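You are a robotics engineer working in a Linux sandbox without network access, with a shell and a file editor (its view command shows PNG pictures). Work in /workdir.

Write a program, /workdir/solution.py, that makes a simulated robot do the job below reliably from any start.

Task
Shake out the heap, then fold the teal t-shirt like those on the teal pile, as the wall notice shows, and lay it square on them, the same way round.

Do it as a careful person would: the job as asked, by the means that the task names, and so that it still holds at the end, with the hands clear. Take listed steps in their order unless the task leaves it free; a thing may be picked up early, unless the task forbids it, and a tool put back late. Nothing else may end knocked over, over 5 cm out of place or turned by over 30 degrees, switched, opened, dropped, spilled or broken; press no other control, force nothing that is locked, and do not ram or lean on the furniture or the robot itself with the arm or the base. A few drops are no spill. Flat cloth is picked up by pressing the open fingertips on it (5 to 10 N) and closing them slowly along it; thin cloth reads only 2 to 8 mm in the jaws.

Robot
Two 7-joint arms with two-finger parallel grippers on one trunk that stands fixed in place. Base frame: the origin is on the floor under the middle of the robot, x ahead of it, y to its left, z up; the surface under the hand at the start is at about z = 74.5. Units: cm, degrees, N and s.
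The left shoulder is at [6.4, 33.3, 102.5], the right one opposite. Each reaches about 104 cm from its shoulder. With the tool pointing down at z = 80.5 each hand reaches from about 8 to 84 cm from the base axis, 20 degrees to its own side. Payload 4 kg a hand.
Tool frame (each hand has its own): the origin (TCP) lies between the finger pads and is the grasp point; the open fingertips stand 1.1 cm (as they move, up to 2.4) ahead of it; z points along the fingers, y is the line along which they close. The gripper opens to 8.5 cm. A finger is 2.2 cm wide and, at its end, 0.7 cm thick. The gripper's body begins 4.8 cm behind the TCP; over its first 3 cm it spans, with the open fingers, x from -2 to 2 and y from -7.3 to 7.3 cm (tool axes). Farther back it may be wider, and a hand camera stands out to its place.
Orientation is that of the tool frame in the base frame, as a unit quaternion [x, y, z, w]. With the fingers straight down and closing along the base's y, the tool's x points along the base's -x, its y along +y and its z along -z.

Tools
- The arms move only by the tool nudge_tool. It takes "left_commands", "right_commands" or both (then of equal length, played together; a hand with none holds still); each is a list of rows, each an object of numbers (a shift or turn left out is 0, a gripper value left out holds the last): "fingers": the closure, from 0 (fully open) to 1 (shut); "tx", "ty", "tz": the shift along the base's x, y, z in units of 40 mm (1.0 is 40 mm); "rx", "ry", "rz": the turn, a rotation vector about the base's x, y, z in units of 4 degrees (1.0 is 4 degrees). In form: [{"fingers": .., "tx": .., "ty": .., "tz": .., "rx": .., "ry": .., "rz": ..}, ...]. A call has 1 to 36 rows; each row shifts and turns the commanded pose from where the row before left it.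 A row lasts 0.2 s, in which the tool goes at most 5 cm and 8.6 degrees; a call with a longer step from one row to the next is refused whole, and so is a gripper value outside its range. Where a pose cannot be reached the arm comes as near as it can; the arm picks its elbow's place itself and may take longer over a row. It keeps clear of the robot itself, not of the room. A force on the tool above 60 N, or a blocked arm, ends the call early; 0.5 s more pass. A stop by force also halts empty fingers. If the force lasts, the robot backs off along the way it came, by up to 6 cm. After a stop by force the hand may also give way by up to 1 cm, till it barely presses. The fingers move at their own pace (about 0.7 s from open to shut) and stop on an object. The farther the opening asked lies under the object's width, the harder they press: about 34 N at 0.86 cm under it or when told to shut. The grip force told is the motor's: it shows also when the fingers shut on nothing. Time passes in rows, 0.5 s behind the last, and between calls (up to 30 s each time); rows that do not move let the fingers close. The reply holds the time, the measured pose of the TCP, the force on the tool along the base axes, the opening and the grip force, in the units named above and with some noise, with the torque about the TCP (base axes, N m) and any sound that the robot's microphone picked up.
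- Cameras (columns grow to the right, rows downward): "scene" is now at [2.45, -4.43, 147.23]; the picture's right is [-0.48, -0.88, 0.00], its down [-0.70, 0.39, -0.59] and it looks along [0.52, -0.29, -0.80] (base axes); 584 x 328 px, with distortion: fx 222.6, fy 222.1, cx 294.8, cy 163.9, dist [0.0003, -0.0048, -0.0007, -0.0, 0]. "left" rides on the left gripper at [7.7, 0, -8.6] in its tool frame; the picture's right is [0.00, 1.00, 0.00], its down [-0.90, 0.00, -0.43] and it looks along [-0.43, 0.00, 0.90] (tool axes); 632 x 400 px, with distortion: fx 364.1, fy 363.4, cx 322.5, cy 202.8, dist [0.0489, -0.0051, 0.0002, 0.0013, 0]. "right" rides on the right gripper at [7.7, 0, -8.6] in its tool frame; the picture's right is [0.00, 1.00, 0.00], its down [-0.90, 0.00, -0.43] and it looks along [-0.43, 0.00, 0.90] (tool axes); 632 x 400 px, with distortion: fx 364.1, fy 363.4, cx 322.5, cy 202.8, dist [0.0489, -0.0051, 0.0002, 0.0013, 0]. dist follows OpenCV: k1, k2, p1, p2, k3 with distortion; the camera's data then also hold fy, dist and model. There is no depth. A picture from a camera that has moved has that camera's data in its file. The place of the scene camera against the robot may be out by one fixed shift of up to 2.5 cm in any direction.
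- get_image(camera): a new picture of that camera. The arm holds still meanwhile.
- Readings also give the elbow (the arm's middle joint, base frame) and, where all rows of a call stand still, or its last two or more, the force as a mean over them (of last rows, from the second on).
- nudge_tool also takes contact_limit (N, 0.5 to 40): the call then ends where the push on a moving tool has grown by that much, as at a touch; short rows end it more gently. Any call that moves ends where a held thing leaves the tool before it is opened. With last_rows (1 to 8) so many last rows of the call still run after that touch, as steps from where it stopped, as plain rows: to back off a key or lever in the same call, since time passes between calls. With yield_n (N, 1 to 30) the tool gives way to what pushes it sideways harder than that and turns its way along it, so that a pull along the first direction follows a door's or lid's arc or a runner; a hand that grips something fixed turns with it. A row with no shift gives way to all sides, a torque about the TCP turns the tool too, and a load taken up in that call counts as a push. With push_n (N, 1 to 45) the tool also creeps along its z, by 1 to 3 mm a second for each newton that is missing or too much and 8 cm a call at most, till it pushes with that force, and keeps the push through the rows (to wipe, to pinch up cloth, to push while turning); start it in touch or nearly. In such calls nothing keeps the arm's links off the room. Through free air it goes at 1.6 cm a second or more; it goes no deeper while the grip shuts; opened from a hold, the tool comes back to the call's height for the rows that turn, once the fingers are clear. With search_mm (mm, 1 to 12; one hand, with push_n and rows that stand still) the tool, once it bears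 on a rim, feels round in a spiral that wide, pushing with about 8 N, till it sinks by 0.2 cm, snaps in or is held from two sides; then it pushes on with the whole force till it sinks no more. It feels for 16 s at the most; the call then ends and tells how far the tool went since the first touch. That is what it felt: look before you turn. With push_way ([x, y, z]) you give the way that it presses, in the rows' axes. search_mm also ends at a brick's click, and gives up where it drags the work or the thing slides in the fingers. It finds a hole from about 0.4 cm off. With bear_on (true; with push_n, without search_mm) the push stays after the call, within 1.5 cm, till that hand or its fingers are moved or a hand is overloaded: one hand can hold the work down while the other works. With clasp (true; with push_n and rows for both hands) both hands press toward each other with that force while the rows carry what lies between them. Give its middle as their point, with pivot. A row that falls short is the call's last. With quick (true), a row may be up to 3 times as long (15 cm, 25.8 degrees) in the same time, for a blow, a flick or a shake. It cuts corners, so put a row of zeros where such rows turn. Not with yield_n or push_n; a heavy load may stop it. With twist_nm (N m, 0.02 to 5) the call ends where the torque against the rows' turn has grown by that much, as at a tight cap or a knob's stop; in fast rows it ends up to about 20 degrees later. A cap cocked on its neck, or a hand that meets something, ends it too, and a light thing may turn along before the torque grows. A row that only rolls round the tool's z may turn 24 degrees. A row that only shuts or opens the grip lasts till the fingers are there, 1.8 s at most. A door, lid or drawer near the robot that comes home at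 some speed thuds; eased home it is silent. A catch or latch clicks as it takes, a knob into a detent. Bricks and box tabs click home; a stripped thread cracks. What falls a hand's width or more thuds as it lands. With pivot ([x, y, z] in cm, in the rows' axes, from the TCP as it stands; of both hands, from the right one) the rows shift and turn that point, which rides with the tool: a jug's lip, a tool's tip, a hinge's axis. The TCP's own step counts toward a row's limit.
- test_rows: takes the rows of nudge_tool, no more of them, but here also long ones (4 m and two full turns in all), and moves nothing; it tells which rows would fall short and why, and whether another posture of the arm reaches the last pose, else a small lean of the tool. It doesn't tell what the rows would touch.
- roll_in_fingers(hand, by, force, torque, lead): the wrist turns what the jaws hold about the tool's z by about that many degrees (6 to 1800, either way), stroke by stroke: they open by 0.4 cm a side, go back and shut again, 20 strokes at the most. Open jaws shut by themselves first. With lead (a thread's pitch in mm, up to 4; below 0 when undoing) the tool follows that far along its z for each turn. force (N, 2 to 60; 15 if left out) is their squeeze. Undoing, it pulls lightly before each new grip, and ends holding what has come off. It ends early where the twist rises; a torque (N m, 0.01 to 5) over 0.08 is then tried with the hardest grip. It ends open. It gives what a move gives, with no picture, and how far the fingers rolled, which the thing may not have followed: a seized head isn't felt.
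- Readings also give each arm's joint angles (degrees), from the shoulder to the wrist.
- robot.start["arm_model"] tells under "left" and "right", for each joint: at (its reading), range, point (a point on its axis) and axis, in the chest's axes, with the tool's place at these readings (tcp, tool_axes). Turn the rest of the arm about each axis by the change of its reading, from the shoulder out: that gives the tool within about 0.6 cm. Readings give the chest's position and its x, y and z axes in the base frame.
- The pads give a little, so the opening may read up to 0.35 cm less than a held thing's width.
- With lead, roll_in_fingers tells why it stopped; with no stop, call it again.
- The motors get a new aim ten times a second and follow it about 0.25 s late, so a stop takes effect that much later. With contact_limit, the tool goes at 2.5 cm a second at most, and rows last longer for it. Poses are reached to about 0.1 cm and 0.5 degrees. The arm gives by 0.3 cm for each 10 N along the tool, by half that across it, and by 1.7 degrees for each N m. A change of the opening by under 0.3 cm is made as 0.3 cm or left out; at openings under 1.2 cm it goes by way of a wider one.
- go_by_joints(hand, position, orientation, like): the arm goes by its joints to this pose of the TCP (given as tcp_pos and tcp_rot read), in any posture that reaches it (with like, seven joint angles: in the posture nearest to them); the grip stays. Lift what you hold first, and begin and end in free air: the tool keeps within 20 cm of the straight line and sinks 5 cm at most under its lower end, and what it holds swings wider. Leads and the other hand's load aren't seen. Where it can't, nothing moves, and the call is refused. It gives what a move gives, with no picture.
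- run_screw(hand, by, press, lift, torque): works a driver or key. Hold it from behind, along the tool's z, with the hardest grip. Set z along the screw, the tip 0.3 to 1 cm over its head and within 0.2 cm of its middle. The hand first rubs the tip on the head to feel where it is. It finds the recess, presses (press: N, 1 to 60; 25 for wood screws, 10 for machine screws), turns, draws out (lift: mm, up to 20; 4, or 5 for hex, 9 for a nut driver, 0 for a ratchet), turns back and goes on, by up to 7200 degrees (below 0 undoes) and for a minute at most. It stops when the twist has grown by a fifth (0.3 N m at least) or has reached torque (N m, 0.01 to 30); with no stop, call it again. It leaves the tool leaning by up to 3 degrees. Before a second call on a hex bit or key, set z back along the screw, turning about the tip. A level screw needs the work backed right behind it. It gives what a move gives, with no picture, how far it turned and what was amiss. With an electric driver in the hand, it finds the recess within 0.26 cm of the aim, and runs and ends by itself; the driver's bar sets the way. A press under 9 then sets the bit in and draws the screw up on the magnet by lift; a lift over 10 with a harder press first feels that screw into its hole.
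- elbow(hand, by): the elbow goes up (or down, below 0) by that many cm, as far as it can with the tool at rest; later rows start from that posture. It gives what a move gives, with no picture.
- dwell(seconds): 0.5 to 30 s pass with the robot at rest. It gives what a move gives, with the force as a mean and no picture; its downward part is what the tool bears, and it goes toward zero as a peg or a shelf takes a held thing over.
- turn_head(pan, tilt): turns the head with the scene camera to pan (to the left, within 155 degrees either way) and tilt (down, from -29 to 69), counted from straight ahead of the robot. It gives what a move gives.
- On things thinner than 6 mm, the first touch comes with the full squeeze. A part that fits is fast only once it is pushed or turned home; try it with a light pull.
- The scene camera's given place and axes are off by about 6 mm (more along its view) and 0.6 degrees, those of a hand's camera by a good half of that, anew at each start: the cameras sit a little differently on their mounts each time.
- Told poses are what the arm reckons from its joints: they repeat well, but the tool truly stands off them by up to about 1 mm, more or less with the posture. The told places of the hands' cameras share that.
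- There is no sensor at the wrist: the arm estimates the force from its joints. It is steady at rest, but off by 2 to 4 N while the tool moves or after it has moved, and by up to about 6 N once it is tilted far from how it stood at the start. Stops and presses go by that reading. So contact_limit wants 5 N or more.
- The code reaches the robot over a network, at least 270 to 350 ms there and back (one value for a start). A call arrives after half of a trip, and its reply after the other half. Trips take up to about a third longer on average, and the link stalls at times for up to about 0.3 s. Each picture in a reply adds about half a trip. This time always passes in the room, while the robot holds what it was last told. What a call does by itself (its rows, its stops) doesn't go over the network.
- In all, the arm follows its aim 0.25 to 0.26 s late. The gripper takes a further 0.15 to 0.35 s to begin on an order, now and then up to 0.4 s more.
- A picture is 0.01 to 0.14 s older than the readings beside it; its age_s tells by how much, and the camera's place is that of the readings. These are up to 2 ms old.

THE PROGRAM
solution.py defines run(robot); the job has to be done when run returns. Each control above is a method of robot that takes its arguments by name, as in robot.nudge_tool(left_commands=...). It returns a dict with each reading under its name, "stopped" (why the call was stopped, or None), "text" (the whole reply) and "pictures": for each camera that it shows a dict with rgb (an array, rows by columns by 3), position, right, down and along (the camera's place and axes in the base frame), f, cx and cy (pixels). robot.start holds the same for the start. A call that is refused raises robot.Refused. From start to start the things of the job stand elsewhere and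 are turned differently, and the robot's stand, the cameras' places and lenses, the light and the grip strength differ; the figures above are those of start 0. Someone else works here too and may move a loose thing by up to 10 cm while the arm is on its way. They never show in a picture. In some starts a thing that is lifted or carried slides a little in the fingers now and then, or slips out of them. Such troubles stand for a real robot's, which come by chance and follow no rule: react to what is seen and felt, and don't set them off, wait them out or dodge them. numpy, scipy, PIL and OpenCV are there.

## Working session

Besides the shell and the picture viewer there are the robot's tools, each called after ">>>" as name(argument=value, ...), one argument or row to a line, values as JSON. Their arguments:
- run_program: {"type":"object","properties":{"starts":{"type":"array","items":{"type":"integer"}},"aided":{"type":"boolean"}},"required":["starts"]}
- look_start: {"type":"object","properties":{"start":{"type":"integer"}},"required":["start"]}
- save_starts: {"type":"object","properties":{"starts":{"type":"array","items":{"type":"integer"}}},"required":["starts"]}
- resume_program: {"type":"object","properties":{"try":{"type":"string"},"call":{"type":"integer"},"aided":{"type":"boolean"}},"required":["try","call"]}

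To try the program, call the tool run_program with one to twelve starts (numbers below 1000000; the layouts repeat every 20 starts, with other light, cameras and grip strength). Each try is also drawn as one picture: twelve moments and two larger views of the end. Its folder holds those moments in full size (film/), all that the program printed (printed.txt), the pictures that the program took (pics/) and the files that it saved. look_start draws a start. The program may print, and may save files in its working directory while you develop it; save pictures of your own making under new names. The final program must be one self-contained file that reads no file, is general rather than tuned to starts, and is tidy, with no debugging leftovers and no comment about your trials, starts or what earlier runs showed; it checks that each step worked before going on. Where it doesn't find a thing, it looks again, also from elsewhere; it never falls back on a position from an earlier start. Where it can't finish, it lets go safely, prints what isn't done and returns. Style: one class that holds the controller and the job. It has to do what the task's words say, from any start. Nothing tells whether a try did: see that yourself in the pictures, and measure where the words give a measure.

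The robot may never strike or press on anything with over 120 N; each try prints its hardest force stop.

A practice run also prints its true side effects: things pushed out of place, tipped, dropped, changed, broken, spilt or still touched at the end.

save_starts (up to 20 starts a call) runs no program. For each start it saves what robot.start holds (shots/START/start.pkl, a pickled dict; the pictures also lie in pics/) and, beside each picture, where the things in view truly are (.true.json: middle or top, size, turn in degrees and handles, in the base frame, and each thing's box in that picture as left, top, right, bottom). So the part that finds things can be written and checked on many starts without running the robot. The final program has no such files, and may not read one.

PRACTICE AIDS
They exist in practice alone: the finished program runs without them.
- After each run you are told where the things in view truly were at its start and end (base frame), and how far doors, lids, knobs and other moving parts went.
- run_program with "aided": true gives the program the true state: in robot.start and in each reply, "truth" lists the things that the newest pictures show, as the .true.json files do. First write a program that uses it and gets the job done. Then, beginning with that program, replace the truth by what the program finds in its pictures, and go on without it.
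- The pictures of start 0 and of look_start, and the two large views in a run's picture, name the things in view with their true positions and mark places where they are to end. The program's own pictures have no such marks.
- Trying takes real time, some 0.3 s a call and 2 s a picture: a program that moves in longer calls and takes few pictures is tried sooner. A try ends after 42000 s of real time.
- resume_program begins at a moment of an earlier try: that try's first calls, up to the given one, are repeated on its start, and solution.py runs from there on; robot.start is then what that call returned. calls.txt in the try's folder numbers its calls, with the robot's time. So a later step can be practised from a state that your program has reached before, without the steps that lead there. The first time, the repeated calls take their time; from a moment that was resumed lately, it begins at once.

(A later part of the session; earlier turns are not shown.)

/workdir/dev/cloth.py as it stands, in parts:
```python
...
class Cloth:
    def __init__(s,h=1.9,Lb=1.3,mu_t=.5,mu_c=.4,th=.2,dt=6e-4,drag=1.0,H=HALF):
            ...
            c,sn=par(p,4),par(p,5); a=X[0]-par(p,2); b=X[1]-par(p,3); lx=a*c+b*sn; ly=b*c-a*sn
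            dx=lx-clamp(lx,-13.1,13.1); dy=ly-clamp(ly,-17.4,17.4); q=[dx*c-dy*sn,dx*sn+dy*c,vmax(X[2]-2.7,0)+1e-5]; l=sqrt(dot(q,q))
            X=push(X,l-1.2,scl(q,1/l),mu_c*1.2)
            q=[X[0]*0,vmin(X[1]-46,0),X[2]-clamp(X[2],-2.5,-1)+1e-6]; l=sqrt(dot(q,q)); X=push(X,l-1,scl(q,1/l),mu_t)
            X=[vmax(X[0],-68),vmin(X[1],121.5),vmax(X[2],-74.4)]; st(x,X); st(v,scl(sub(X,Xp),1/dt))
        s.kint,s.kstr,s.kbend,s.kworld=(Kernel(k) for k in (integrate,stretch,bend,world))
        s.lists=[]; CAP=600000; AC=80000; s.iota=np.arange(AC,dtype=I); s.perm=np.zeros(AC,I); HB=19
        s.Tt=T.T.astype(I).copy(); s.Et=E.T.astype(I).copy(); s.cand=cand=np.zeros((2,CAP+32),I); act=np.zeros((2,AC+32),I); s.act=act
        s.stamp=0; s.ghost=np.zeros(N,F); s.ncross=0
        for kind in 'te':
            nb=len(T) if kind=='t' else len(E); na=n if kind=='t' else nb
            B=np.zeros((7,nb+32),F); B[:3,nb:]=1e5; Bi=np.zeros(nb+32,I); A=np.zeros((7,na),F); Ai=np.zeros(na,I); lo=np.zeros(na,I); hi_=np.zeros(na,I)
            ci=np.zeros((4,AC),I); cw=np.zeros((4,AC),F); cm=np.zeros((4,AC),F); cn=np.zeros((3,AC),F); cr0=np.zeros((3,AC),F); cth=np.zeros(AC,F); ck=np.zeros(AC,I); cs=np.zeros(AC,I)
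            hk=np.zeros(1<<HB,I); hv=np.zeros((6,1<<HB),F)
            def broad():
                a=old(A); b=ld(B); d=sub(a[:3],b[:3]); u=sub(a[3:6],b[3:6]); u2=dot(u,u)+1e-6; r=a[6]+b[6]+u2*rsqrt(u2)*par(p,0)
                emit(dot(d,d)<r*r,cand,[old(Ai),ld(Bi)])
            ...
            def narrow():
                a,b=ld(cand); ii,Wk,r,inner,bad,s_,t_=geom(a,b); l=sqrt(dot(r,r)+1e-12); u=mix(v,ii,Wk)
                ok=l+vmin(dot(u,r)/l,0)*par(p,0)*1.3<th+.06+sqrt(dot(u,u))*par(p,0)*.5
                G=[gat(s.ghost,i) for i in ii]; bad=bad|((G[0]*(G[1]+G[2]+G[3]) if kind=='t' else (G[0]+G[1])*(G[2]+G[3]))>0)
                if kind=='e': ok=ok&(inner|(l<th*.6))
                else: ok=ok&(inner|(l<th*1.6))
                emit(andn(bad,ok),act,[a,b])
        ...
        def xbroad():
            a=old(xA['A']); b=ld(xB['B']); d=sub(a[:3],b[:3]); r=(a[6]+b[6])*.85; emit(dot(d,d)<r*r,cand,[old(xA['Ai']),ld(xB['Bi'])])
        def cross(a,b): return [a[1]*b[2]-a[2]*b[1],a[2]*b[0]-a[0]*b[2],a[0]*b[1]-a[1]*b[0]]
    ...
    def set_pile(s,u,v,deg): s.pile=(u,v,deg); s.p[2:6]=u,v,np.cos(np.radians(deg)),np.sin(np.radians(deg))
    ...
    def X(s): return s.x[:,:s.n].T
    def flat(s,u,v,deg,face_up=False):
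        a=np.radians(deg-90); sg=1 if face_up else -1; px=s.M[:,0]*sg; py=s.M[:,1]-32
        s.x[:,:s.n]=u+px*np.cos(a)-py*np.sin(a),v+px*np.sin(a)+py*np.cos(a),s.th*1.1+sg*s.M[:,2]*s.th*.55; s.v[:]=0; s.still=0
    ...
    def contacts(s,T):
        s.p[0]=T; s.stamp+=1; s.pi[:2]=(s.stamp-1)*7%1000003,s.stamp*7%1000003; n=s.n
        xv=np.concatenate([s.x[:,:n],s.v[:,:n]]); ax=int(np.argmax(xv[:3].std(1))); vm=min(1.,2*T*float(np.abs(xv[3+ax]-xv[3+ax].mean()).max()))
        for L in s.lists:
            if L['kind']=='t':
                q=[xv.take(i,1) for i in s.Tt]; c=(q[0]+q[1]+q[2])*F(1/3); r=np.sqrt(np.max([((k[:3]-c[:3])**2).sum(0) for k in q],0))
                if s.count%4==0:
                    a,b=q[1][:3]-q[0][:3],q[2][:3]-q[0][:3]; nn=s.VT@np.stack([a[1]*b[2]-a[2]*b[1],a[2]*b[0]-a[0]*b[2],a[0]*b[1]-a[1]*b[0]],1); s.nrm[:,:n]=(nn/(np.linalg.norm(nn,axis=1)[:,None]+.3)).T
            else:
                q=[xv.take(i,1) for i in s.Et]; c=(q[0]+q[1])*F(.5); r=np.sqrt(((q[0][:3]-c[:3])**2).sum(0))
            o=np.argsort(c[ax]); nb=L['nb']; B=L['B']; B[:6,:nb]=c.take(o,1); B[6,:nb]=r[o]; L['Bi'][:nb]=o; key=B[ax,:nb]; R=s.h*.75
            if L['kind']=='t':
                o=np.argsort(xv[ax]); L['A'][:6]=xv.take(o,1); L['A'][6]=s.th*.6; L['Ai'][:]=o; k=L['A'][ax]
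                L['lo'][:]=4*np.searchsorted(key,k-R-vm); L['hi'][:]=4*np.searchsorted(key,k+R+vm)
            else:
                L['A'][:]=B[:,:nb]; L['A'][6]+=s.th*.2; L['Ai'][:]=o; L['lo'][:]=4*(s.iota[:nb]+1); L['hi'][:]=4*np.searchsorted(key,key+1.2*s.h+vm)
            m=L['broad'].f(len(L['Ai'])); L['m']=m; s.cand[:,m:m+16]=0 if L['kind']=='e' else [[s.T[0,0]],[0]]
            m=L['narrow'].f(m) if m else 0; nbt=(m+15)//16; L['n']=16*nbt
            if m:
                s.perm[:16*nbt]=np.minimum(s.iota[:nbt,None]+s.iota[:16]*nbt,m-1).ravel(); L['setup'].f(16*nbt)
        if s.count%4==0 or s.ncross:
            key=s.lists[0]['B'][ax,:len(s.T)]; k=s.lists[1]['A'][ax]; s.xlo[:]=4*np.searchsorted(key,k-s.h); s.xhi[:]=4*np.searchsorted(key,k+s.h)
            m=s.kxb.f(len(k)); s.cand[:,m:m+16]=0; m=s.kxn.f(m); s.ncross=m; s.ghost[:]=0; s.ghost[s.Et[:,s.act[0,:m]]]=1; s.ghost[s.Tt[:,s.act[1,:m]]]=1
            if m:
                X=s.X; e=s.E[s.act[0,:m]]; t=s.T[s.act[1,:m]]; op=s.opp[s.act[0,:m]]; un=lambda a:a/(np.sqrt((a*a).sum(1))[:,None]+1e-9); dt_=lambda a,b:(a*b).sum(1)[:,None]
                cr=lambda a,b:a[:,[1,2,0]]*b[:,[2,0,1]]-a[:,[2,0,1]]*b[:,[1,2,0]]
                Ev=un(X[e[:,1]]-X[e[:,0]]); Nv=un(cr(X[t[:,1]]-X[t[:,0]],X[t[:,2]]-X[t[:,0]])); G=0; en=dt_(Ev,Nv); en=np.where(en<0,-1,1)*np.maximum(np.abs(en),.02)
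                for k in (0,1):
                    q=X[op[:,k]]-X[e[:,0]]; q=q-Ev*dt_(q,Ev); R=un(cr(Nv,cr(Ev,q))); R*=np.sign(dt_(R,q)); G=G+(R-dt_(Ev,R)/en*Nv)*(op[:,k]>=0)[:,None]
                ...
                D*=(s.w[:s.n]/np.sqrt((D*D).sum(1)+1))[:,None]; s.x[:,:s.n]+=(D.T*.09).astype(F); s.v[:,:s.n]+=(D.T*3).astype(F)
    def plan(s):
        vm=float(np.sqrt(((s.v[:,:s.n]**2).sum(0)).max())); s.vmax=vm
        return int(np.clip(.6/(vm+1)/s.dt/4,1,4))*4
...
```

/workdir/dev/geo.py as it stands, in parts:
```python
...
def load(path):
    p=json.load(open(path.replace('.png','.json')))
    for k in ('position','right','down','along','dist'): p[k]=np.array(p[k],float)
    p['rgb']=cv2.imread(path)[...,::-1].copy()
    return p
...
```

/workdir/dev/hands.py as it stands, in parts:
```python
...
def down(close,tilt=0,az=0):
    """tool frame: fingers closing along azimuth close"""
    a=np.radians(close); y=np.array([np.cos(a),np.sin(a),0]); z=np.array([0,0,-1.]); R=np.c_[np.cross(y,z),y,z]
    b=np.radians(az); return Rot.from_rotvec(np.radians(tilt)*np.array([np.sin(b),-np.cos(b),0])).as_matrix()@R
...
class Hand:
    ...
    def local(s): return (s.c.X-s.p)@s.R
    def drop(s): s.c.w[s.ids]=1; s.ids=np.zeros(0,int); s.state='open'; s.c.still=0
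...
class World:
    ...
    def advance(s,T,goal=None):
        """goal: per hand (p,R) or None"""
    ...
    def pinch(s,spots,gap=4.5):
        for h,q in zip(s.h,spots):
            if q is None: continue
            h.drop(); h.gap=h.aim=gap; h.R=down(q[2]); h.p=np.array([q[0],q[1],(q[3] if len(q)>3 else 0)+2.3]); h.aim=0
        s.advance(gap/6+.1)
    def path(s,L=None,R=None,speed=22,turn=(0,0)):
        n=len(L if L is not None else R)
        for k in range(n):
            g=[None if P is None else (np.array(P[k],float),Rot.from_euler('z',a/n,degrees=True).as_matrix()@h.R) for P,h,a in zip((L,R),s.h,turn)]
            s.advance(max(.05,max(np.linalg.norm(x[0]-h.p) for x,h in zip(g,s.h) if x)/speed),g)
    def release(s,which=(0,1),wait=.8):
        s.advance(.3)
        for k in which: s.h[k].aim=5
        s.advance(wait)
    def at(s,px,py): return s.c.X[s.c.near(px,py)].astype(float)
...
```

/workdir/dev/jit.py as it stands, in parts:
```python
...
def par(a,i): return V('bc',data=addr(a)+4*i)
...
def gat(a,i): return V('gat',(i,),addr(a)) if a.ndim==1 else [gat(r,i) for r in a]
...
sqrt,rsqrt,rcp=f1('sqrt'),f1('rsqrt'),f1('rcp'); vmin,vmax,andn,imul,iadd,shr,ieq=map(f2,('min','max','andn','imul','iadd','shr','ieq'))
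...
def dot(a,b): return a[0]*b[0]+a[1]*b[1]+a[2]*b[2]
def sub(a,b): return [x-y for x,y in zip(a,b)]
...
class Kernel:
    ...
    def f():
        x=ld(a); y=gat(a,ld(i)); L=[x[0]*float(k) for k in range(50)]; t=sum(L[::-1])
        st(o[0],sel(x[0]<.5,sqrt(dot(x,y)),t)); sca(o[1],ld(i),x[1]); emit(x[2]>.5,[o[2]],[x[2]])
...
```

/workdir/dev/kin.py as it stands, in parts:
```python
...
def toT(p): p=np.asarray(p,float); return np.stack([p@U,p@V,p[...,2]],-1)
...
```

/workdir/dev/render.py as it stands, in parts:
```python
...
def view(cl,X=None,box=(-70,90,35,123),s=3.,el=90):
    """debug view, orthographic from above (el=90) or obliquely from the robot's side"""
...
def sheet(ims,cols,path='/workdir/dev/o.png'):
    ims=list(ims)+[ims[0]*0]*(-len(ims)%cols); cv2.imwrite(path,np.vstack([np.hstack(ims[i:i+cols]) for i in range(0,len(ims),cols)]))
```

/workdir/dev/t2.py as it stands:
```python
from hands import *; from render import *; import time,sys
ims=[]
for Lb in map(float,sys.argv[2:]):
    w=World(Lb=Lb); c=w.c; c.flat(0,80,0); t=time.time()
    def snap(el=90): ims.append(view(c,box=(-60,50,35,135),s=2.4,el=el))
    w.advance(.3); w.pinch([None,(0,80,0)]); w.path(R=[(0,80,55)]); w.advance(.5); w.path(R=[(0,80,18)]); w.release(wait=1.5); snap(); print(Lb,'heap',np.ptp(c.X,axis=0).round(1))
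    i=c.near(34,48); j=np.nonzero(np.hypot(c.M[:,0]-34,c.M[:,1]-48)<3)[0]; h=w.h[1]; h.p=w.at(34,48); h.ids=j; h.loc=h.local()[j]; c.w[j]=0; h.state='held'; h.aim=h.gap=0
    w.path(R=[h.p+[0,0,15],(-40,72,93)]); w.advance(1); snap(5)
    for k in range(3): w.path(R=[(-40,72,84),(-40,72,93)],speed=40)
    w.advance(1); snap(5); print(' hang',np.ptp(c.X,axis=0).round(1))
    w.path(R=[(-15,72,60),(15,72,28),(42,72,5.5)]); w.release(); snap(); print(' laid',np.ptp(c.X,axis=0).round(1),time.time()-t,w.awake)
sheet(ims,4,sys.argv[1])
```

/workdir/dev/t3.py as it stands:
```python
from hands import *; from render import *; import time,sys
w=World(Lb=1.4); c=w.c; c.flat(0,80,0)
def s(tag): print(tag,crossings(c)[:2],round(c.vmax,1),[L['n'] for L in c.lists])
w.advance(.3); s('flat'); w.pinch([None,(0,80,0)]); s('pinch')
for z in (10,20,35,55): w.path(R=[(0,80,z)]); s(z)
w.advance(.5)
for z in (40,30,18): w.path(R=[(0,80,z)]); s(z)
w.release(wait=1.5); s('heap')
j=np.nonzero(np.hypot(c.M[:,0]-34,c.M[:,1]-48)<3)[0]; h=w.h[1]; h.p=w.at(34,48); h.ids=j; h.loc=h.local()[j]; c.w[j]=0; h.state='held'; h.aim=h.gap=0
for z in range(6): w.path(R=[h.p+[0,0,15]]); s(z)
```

```bash
cd /workdir/dev; python3 - <<'E'
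s=open('cloth.py').read()
a=s.index("        if s.count%4==0 or s.ncross:"); b=s.index("    def plan(s):")
s=s[:a]+"""        key=s.lists[0]['B'][ax,:len(s.T)]; k=s.lists[1]['A'][ax]; s.xlo[:]=4*np.searchsorted(key,k-s.h*1.1); s.xhi[:]=4*np.searchsorted(key,k+s.h*1.1)
        s.xm=m=s.kxb.f(len(k)); s.cand[:,m:m+16]=0; s.x0=s.x.copy()
    def untangle(s):
        from scipy.sparse.csgraph import connected_components
        links=np.zeros((0,5),I); x=s.x
        for it in range(8):
            m=s.kxn.f(s.xm); a,b=s.act[0,:m].astype(np.int64),s.act[1,:m]; key=a*65536+b
            new=~np.isin(key,s.known) if m else key
            if not m or not new.any(): break
            links=np.r_[links,np.c_[s.E[a[new]],s.T[b[new]]]]; ids,inv=np.unique(links,return_inverse=True); inv=inv.reshape(-1,5)
            lab=np.arange(len(ids))
            for _ in range(20):
                old=lab.copy(); np.minimum.at(lab,inv.ravel(),np.repeat(lab[inv].min(1),5)); lab=lab[lab]
                if (old==lab).all(): break
            wt=np.where(s.w[ids]>0,1,30.); tot=np.bincount(lab,wt)+1e-9
            for j in range(3):
                x[j,ids]=s.x0[j,ids]+(np.bincount(lab,wt*(x[j,ids]-s.x0[j,ids]))/tot)[lab]; s.v[j,ids]=(np.bincount(lab,wt*s.v[j,ids])/tot)[lab]
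            s.fixes+=1
        s.known=key; s.ncross=m
"""+s[b:]
s=s.replace("\n                G=[gat(s.ghost,i) for i in ii]; bad=bad|((G[0]*(G[1]+G[2]+G[3]) if kind=='t' else (G[0]+G[1])*(G[2]+G[3]))>0)","")
s=s.replace("s.ghost=np.zeros(N,F); s.ncross=0","s.known=np.zeros(0,np.int64); s.ncross=0; s.fixes=0")
s=s.replace("r=(a[6]+b[6])*.85;","u=sub(a[3:6],b[3:6]); r=(a[6]+b[6])*.92+sqrt(dot(u,u))*par(p,0);")
s=s.replace("        for L in s.lists:\n            if L['n']: L['save']","        s.untangle()\n        for L in s.lists:\n            if L['n']: L['save']")
open('cloth.py','w').write(s)
E
python3 t3.py;(python3 t2.py a.png 1.0 1.4 & python3 t2.py b.png 1.9 2.5; wait);python3 -c "
import cv2,numpy as np;cv2.imwrite('o.png',np.vstack([cv2.imread('a.png'),cv2.imread('b.png')]))"
```

```text
flat (0, 0) 0.2 [2016, 5472]
pinch (0, 0) 0.4 [1968, 5296]
10 (0, 0) 31.4 [1344, 3440]
20 (0, 0) 51.3 [1440, 2320]
35 (0, 0) 49.9 [2160, 2640]
55 (0, 0) 23.3 [1920, 2320]
40 (0, 0) 25.1 [1920, 2352]
30 (0, 0) 48.8 [2144, 2448]
18 (0, 0) 53.8 [2352, 3216]
heap (0, 0) 6.5 [2432, 3584]
0 (2, 0) 66.2 [2144, 3264]
1 (2, 0) 57.2 [2048, 2912]
2 (2, 0) 62.8 [1328, 1824]
3 (2, 0) 52.4 [1488, 1760]
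4 (2, 0) 47.8 [720, 1040]
5 (2, 0) 30.6 [880, 1456]
1.9 heap [27.8 28.6  7.2]
 hang [18.7 25.1 76.5]
 laid [72.9 22.5  4.5] 37.02679443359375 22.267199999999423
2.5 heap [27.  34.9  6.2]
 hang [25.5 17.7 74.3]
 laid [74.6 30.2  3.5] 33.02458930015564 22.28159999999949
1.0 heap [24.4 26.  12.1]
 hang [15.7 14.2 74.3]
 laid [71.5 27.5  3.9] 31.138198852539062 22.355999999999703
1.4 heap [24.3 25.5  9.1]
 hang [20.1 15.1 74.3]
 laid [73.5 29.7  4.9] 42.39298176765442 22.10639999999979
```

View /workdir/dev/o.png

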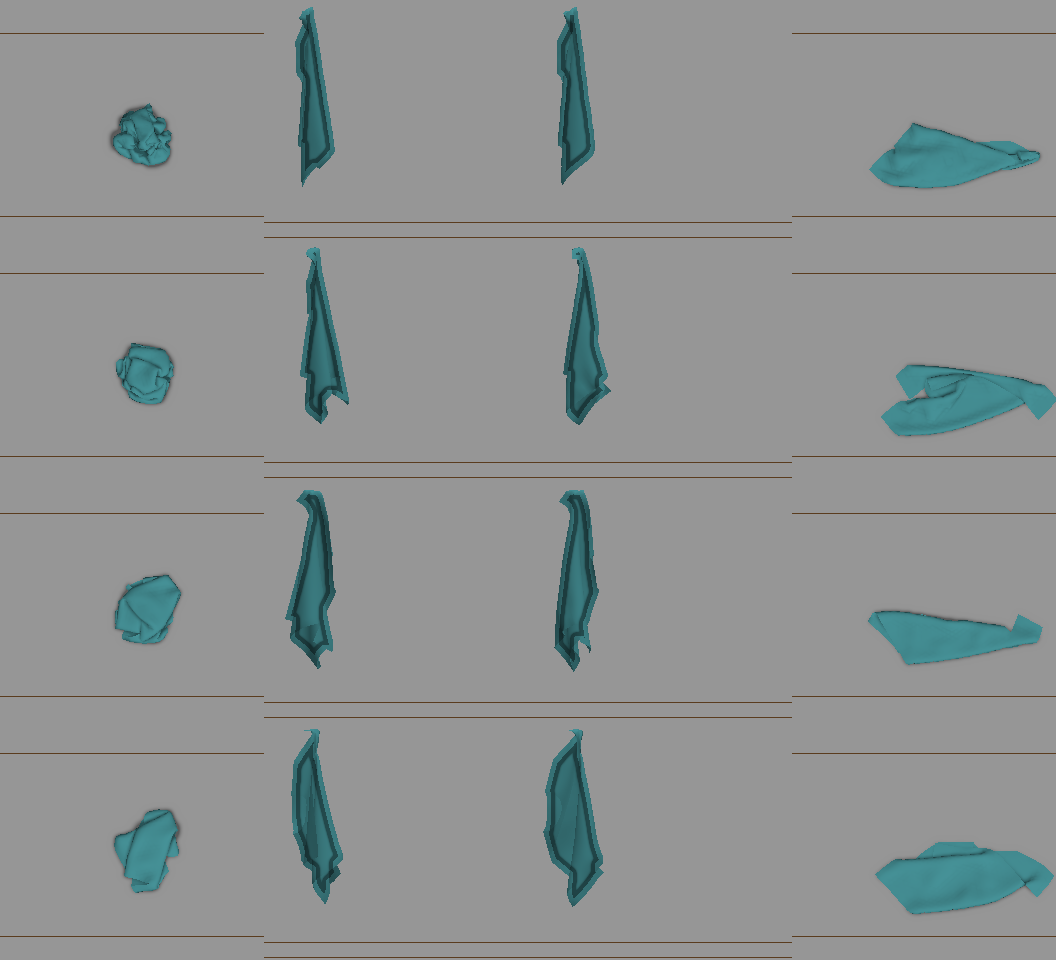

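```bash
cd /workdir/dev
cat > t4.py <<'E'
from hands import *; from render import *; import time,sys,pickle
Lb,mc,mt=map(float,sys.argv[2:5]); ims=[]
H=dict(hem=(22.5,0),pit=(22.5,46),cuff=(29.5,41),tip=(35.5,51),sh=(22,64),neck=(8.5,68))
w=World(Lb=Lb,mu_c=mc,mu_t=mt,H=H); c=w.c; c.flat(-5,80,90); w.advance(.3); t=time.time()
def snap(el=90): ims.append(view(c,box=(-45,35,42,122),s=4,el=el))
def arc(a,b,h,n=8,z1=3): 
    s=np.linspace(0,1,n+1)[1:]; return [(*(np.array(a)+(np.array(b)-a)*(1-np.cos(np.pi*x))/2),2.3+(z1-2.3)*x+h*np.sin(np.pi*x)) for x in s]
for sg in (1,-1):
    a=np.array([-5+sg*21,49.8]); b=np.array([-5+sg*32.5,99])
    w.pinch([(*a,0),(*b,0)]); w.path(L=arc(a,[-5+sg*7.5,a[1]],4),R=arc(b,[-5-sg*3.5,b[1]],10)); w.release(); snap()
a=np.array([-5-12,50]); b=np.array([-5+12,50]); w.pinch([(*a,90),(*b,90)]); w.path(L=arc(a,a+[0,60],16,12,4),R=arc(b,b+[0,60],16,12,4)); w.release(); snap(); snap(20)
print(np.ptp(c.X,axis=0),c.ncross,time.time()-t); pickle.dump((dict(Lb=Lb,mu_c=mc,mu_t=mt,H=H),c.X.copy()),open(sys.argv[1]+'.pkl','wb'))
sheet(ims,4,sys.argv[1]+'.png')
E
(python3 t4.py a 1.0 .8 .6 & python3 t4.py b 1.5 .6 .5; wait);python3 -c "
import cv2,numpy as np;cv2.imwrite('o.png',np.vstack([cv2.imread('a.png'),cv2.imread('b.png')]))"
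```

```text
[26.430346  34.502167   4.6872034] 0 23.901140213012695
[27.755539  34.994026   4.0798697] 0 23.83913540840149
```

View /workdir/dev/o.png

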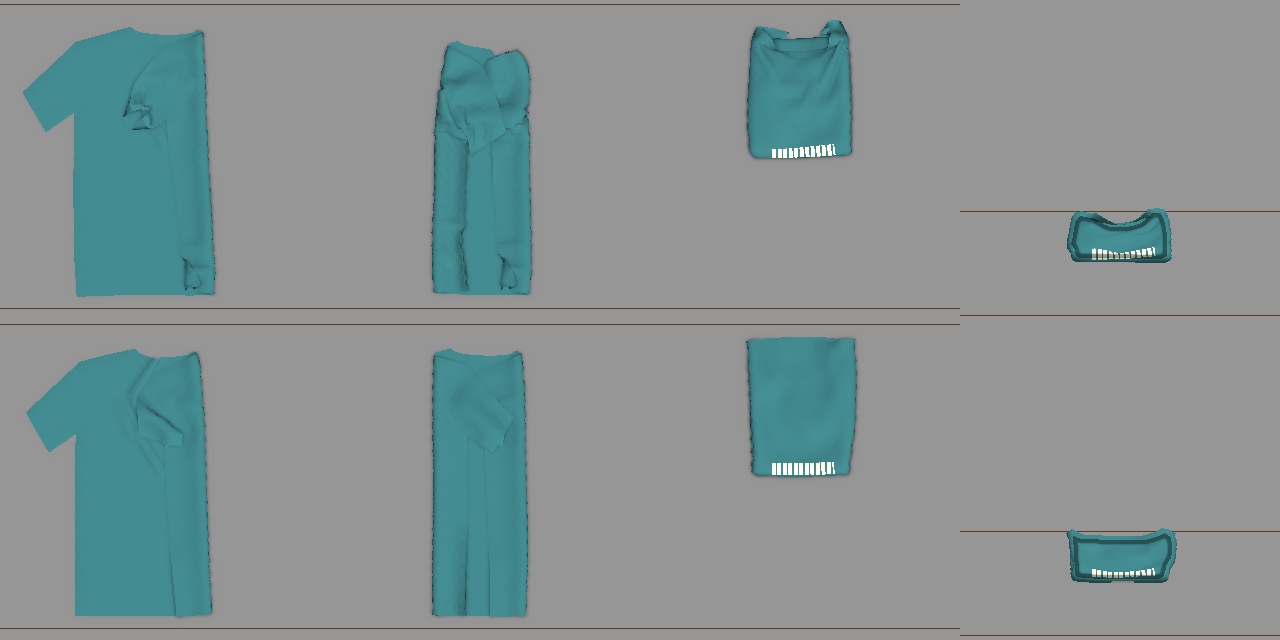

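```bash
cd /workdir/dev; sed -i 's/\[-5+sg\*7.5,a\[1\]\],4)/[-5+sg*9.8,a[1]],3.5)/; s/\[-5-sg\*3.5,b\[1\]\],10)/[-5-sg*0.2,b[1]],9)/; s/a+\[0,60\]/a+[0,57]/; s/b+\[0,60\]/b+[0,57]/' t4.py
(python3 t4.py a 1.0 .8 .6 & python3 t4.py b 1.5 .6 .5; wait)
cat > t5.py <<'E'
from hands import *; from render import *; import time,sys,pickle
kw,X0=pickle.load(open(sys.argv[1]+'.pkl','rb')); ims=[]; w=World(**kw); c=w.c; c.set_pile(62,78,0)
X0=X0.astype(float); X0[:,:2]-=(X0[:,:2].min(0)+X0[:,:2].max(0))/2; W,L=np.ptp(X0[:,:2],axis=0)/2
def put(u,v,deg,up):
    for h in w.h: h.drop(); h.aim=h.gap=5
    X=X0.copy()
    if up: X[:,0]*=-1; X[:,2]=X[:,2].max()+.15-X[:,2]
    R=Rot.from_euler('z',deg,degrees=True); c.x[:,:c.n]=(R.apply(X)+[u,v,0]).T; c.v[:]=0; c.still=0; c.stamp+=5; w.advance(.6)
    return lambda x,y:R.apply([x,y,0])[:2]+[u,v]
def snap(el=90): ims.append(view(c,box=(5,90,45,115),s=3,el=el))
def ln(a,b,n): return [tuple(x) for x in np.linspace(a,b,n+1)[1:]]
for T in sys.argv[2]:
    if T=='1':
        f=put(25,78,0,1); p=f(W-2,0); w.pinch([None,(*p,0)]); w.path(R=[(p[0]+3,78,10),(p[0]+14,78,10)]); snap(); w.path(R=[(62+W-1,78,8)])
    if T=='2':
        f=put(24,100,20,1); p=f(W-2,-L+2); w.pinch([None,(*p,-40)]); w.path(R=[(p[0]+4,p[1]-2,9),(58,78,9)]); snap(); w.path(R=[(68,70,9),(62+W-1,78-L+1,8)])
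    if T=='3':
        f=put(20,80,0,0); p=f(-W+2,-L+2); w.pinch([None,(*p,52)]); w.path(R=[(p[0]+4,p[1]+5,18),(p[0]+12,p[1]+16,34),(p[0]+22,p[1]+28,50)]); w.path(R=[(44,102,53)],turn=(0,75)); w.advance(.7); snap(20)
        w.path(R=[(50,94,44),(60,81,27),(62+W-1,78-L+1,8)])
    if T=='4':
        f=put(20,80,0,1); p=f(0,-L+2); w.pinch([None,(*p,90)]); w.path(R=[(20,p[1]+4,20),(20,p[1]+14,44),(62,102,44)]); w.advance(.7); snap(20); w.path(R=[(62,93,38),(62,78,24),(62,78-L+1,8)])
    if T=='5':
        f=put(62-14.3-W-3,78,0,0); p=f(-W+2,0); w.pinch([None,(*p,0)]); s=np.linspace(0,np.pi,11)[1:]; cx=p[0]+2*W-4
        P=[(cx-(2*W-4)*np.cos(a)+a*2.6,78,2.3+a*1.8+(2*W-5)*np.sin(a)) for a in s]; w.path(R=P[:6]); snap(40); w.path(R=P[6:])
    if T=='6':
        f=put(22,78,-52,1); p=f(W-2,L-3); w.pinch([None,(*p,0)]); w.path(R=[(p[0]+4,p[1]-1,9),(62,72,9)]); snap(); w.path(R=[(72,73,9),(76,80,9),(62+W-1,78+L-2,8)],turn=(0,52))
    w.release(); snap()
sheet(ims,len(ims),sys.argv[1]+sys.argv[2]+'.png')
E
time (for g in 123 456; do python3 t5.py a $g & python3 t5.py b $g; wait; done);python3 -c "
import cv2,numpy as np;cv2.imwrite('o.png',np.vstack([cv2.imread(f+'.png') for f in ('a123','b123','a456','b456')]))"
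```

```text
[27.92445   33.801376   5.5786195] 0 17.55341672897339
[27.025877  33.190346   6.2569165] 18 28.006688594818115
real	1m50.474s
user	3m20.145s
sys	0m0.816s
```

View /workdir/dev/o.png

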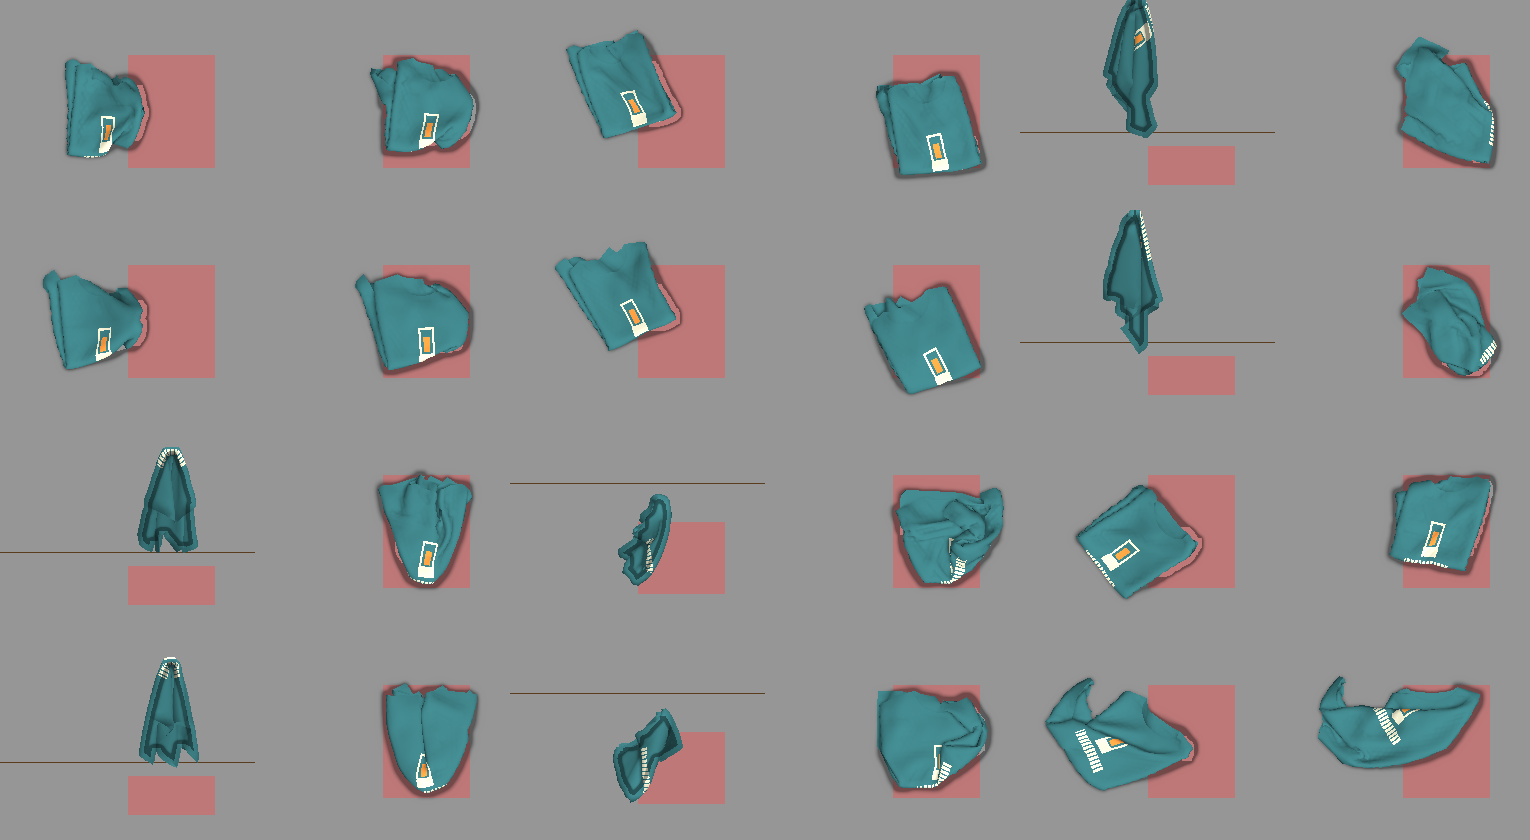

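```bash
cd /workdir/dev; python3 - <<'E'
import json,glob,numpy as np
from kin import *
for f in sorted(glob.glob('/workdir/runs/005_start*/printed.txt')+glob.glob('/workdir/runs/004*/printed.txt')):
    for l in open(f):
        if 'folded' in l and '77.4' in l:
            d=eval(l.split('truth')[1]); print(f.split('/')[3],toT(d['centre']).round(1),d['yaw']+135); break
for n in range(20):
    for f in glob.glob(f'/workdir/shots/{n}/pics/*.true.json'):
        for d in json.load(open(f))['things']:
            if 'folded' in d['name'] and d['centre'][2]>77: print(n,toT(d['centre']).round(1),d['yaw']+135)
E
cat > t6.py <<'E'
from hands import *; from render import *; import time,sys,pickle
Lb,mc,mt=map(float,sys.argv[2:5]); ims=[]
H=dict(hem=(22.5,0),pit=(22.5,46),cuff=(29.5,41),tip=(35.5,51),sh=(22,64),neck=(8.5,68))
w=World(Lb=Lb,mu_c=mc,mu_t=mt,H=H); c=w.c; c.set_pile(110,80,0); c.flat(-5,80,90); w.advance(.3); t=time.time()
def snap(el=90): 
    m=c.X.mean(0); ims.append(view(c,box=(m[0]-28,m[0]+28,m[1]-36,m[1]+36),s=3.4,el=el))
def arc(a,b,h,n=8,z1=3): 
    s=np.linspace(0,1,n+1)[1:]; return [(*(np.array(a)+(np.array(b)-a)*(1-np.cos(np.pi*x))/2),2.3+(z1-2.3)*x+h*np.sin(np.pi*x)) for x in s]
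for sg in (1,-1):
    a=np.array([-5+sg*21.5,49.8]); b=np.array([-5+sg*33,98.5])
    w.pinch([(*a,0),(*b,0)],3.5); w.path(L=arc(a,[-5+sg*9.8,a[1]],3.5),R=arc(b,[-5+sg*-1.2,b[1]],9)); w.release()
snap()
a=np.array([-5-12.5,49.3]); b=np.array([-5+12.5,49.3]); w.pinch([(*a,90),(*b,90)],3.5); w.path(L=arc(a,a+[0,57],16,12,3.5),R=arc(b,b+[0,57],16,12,3.5)); w.release(); snap()
print(np.ptp(c.X,axis=0),c.ncross,time.time()-t); pickle.dump((dict(Lb=Lb,mu_c=mc,mu_t=mt,H=H),c.X.copy()),open(sys.argv[1]+'.pkl','wb'))
X0=c.X.copy(); X0[:,1]-=25; lo,hi=X0.min(0),X0.max(0)
for mode,sp in (('book',22),('book',45),('end',22),('end',45)):
    c.x[:,:c.n]=X0.T; c.v[:]=0; c.stamp+=5; c.still=0; w.advance(.2)
    if mode=='book': a=np.array([lo[0]+1.5,lo[1]+2.5]); b=np.array([lo[0]+1.5,hi[1]-7]); d=np.array([1,0]); Ln=hi[0]-lo[0]-3; cl=0
    else: a=np.array([lo[0]+2.5,lo[1]+1.5]); b=np.array([hi[0]-2.5,lo[1]+1.5]); d=np.array([0,1]); Ln=hi[1]-lo[1]-3; cl=90
    w.pinch([(*a,cl),(*b,cl)],4.5)
    s=np.linspace(0,1,13)[1:]; P=lambda a:[(*(a+d*(Ln*(1-np.cos(np.pi*x))+6*x*x)*(1 if mode=='book' else .93)),2.3+1.5*x+(Ln-2)*np.sin(np.pi*x)) for x in s]
    w.path(L=P(a),R=P(b),speed=sp); w.release(); snap(); print(mode,np.ptp(c.X,axis=0))
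sheet(ims,6,sys.argv[1]+'.png')
E
(python3 t6.py a 1.0 .8 .6 & python3 t6.py b 1.5 .6 .5; wait);python3 -c "
import cv2,numpy as np;cv2.imwrite('o.png',np.vstack([cv2.imread('a.png'),cv2.imread('b.png')]))"
```

```text
004_start0 [65.7 76.2 77.4] -4.0
005_start0 [65.7 76.2 77.4] -4.0
005_start1 [64.  78.6 77.4] 1.0
005_start10 [65.7 77.9 77.4] 15.0
005_start11 [67.5 77.3 77.4] 15.0
005_start2 [65.9 76.7 77.4] 11.0
005_start3 [53.1 71.2 77.4] 0.0
005_start4 [63.1 75.5 77.4] -13.0
005_start5 [61.9 83.4 77.4] 8.0
005_start6 [54.4 84.  77.4] 10.0
005_start7 [66.  83.2 77.4] 10.0
005_start8 [64.4 77.3 77.4] 1.0
005_start9 [61.7 82.7 77.4] 12.0
[32.382877  34.61103    5.0443583] 0 19.63270354270935
book [37.078617 33.158443  6.566344]
book [49.085926  33.206085   5.9556956]
end [32.685658 29.136112 47.160084]
end [37.83554  21.999702 29.96456 ]
[27.464895  33.503014   5.9925723] 0 20.460887908935547
book [39.871193  32.747166   4.8459463]
book [42.212143 33.623646  4.478778]
end [35.94924  26.943478 24.074448]
end [32.49679  30.96402  30.927954]
```

View /workdir/dev/o.png

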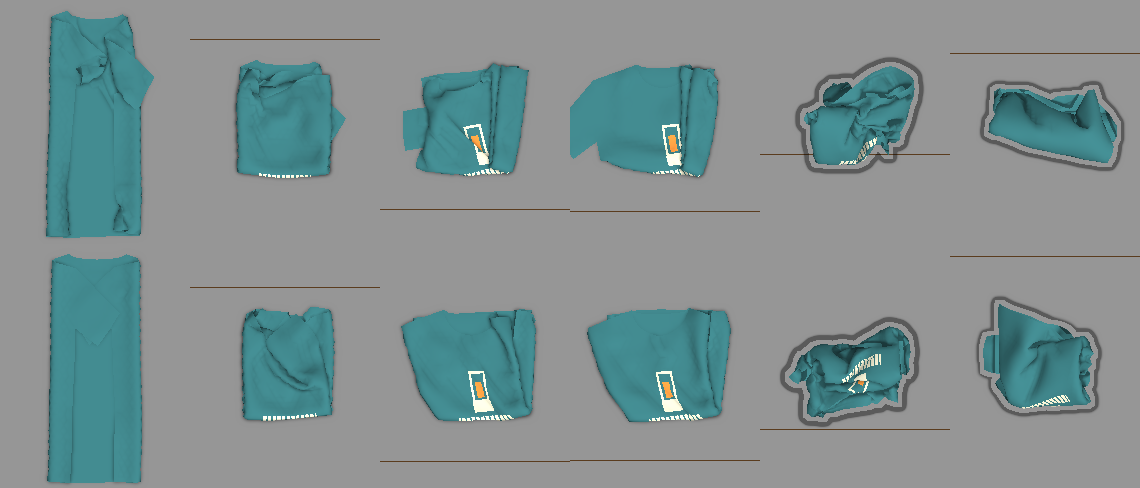

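```bash
cd /workdir/dev; cat >> hands.py <<'E'
def hang(w,m0,m1,r=2.2):
    """start hanging from two pattern points, hands along v"""
    c=w.c
    for h in w.h: h.drop()
    d=np.subtract(m1,m0); D=np.hypot(*d); e=d/D; nrm=np.array([e[1],-e[0]]); P=c.M[:,:2]-m0
    sg=1 if (P@nrm).mean()>0 else -1
    rng=np.random.default_rng(int(D*100)); a=P@e; b=P@nrm*sg
    c.x[:,:c.n]=c.M[:,2]*.13*sg+.8*np.sin(a/7+rng.uniform(0,6))*b/50+.004*np.minimum(b,0)**2*rng.choice([-1,1]),a-D/2+76,85-b; c.v[:]=0; c.still=0; c.stamp+=5
    for h,m in zip(w.h,(m0,m1)):
        j=np.nonzero(np.hypot(*(c.M[:,:2]-m).T)<r)[0]; h.R=down(90); h.p=c.X[j].mean(0).astype(float); h.ids=j; h.loc=h.local()[j]; c.w[j]=0; h.state='held'; h.aim=h.gap=0
    return D
E
cat > t7.py <<'E'
from hands import *; from render import *; import time,sys,pickle
Lb,mc,mt=map(float,sys.argv[2:5]); ims=[]
H=dict(hem=(22.5,0),pit=(22.5,46),cuff=(29.5,41),tip=(35.5,51),sh=(22,64),neck=(8.5,68))
w=World(Lb=Lb,mu_c=mc,mu_t=mt,H=H); c=w.c; c.set_pile(110,80,0)
def snap(el=90): ims.append(view(c,box=(-50,40,32,122),s=2.8,el=el))
for m0,m1,dep in (((-21,1.5),(21,1.5),67),((-21,62.5),(21,62.5),63),((-21,1.5),(-22,62),56),((-21,1.5),(-33,50),66),((33,50),(-22,62),62),((-21,1.5),(33,50),47)):
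    D=hang(w,m0,m1)-1.5
    if D>65: D=58; dep=53
    P=lambda u,z,k=1:([(u,78-D*k/2,z)],[(u,78+D*k/2,z)])
    w.path(*P(-35,dep+8,.6),speed=40); w.advance(.6); w.path(*P(-40,dep+6),speed=30); w.advance(.5)
    for u,z in ((-32,dep-2),(-10,dep-18),(10,dep-36),(24,10),(32,3)): w.path(*P(u,z))
    w.release(); snap()
sheet(ims,6,sys.argv[1]+'.png')
E
time (python3 t7.py a 1.0 .8 .6 & python3 t7.py b 1.5 .6 .5; wait);python3 -c "
import cv2,numpy as np;cv2.imwrite('o.png',np.vstack([cv2.imread('a.png'),cv2.imread('b.png')]))"
```

```text
real	0m35.573s
user	1m9.304s
sys	0m0.184s
```

View /workdir/dev/o.png

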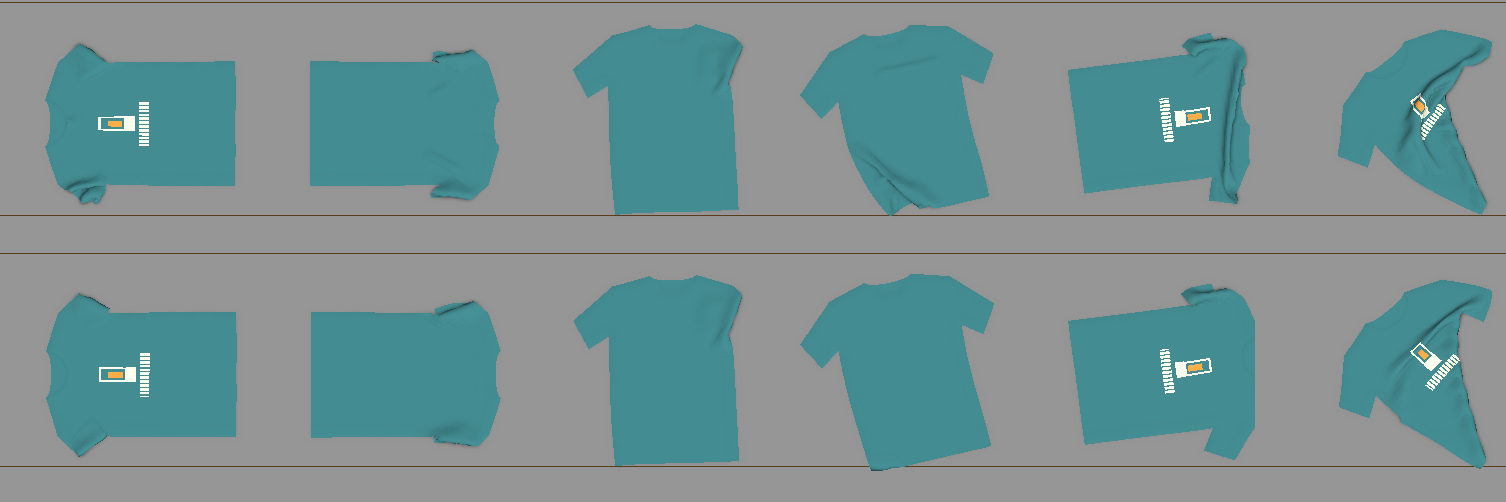

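```bash
cd /workdir/dev; cat > t8.py <<'E'
from hands import *; from render import *; import time,sys,pickle
Lb,mc,mt=map(float,sys.argv[2:5]); ims=[]
H=dict(hem=(22.5,0),pit=(22.5,46),cuff=(29.5,41),tip=(35.5,51),sh=(22,64),neck=(8.5,68))
w=World(Lb=Lb,mu_c=mc,mu_t=mt,H=H); c=w.c; c.set_pile(65,78,0); VC=78
def snap(el=90,u=0): ims.append(view(c,box=(-55+u,35+u,38,122),s=3.6,el=el))
def arc(a,b,h,n=8,z1=3,z0=2.3): 
    s=np.linspace(0,1,n+1)[1:]; return [(*(np.array(a)+(np.array(b)-a)*(1-np.cos(np.pi*x))/2),z0+(z1-z0)*x+h*np.sin(np.pi*x)) for x in s]
D=hang(w,(-21,1.5),(21,1.5))-1
P=lambda u,z,k=1:([(u,VC-D*k/2,z)],[(u,VC+D*k/2,z)])
w.path(*P(15,72,.7),speed=40); w.advance(.6); w.path(*P(25,70),speed=30); w.advance(.3)
for u,z in ((18,66),(-5,48),(-25,28),(-38,10),(-45,3)): w.path(*P(u,z))
w.path(L=arc((-45,VC-D/2),(-44,VC-7.5),3,z0=3),R=arc((-45,VC+D/2),(-44,VC+7.5),3,z0=3)); w.release(); snap()
for sg in (-1,1):
    X=c.X; k=np.argmax(sg*X[:,1]-.3*np.abs(X[:,0]-8)); b=X[k,:2]-[0,sg*1.5]; b[1]=max(b[1],47); d=abs(b[1]-VC)-14.3
    w.pinch([None,(*b,90)],4); w.path(R=arc(b,[b[0],VC+sg*(14.3-d+2.5)],d*.45)); w.release()
snap()
def ext(): X=c.X; return np.percentile(X[:,0],.5),np.percentile(X[:,0],99.7)
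u0,u1=ext(); m=c.X[c.X[:,0]<u0+4,1]; a=np.array([u0+1.3,m.min()+2]); b=np.array([u0+1.3,m.max()-2]); d=np.array([u1-u0-8,0])
w.pinch([(*a,0),(*b,0)],4); w.path(L=arc(a,a+d,18,12,3.5),R=arc(b,b+d,18,12,3.5)); w.release(); snap()
pickle.dump((dict(Lb=Lb,mu_c=mc,mu_t=mt,H=H),c.X.copy()),open(sys.argv[1]+'.pkl','wb'))
u0,u1=ext(); m=c.X[c.X[:,0]>u1-8,1]; a=np.array([u1-5,m.min()+1.5]); b=np.array([u1-5,m.max()-1.5]); Ln=u1-u0-5
w.pinch([(*a,90),(*b,90)],4.5); s=np.linspace(0,1,13)[1:]
Pp=lambda a:[(a[0]-Ln*(1-np.cos(np.pi*x))*.9-4*x*x,a[1],2.3+1.5*x+(Ln+0)*np.sin(np.pi*x)) for x in s]
w.path(L=Pp(a),R=Pp(b)); w.release(); snap(); print(np.ptp(c.X,axis=0),c.ncross)
pickle.dump((dict(Lb=Lb,mu_c=mc,mu_t=mt,H=H),c.X.copy()),open(sys.argv[1]+'f.pkl','wb'))
sheet(ims,4,sys.argv[1]+'.png')
E
time (python3 t8.py a 1.0 .8 .6 & python3 t8.py b 1.5 .6 .5; wait);python3 -c "
import cv2,numpy as np;cv2.imwrite('o.png',np.vstack([cv2.imread('a.png'),cv2.imread('b.png')]))"
```

```text
[23.163425  34.74243    7.7318916] 0
[28.240585 39.83196   8.09194 ] 40
real	0m34.429s
user	1m2.125s
sys	0m0.236s
```

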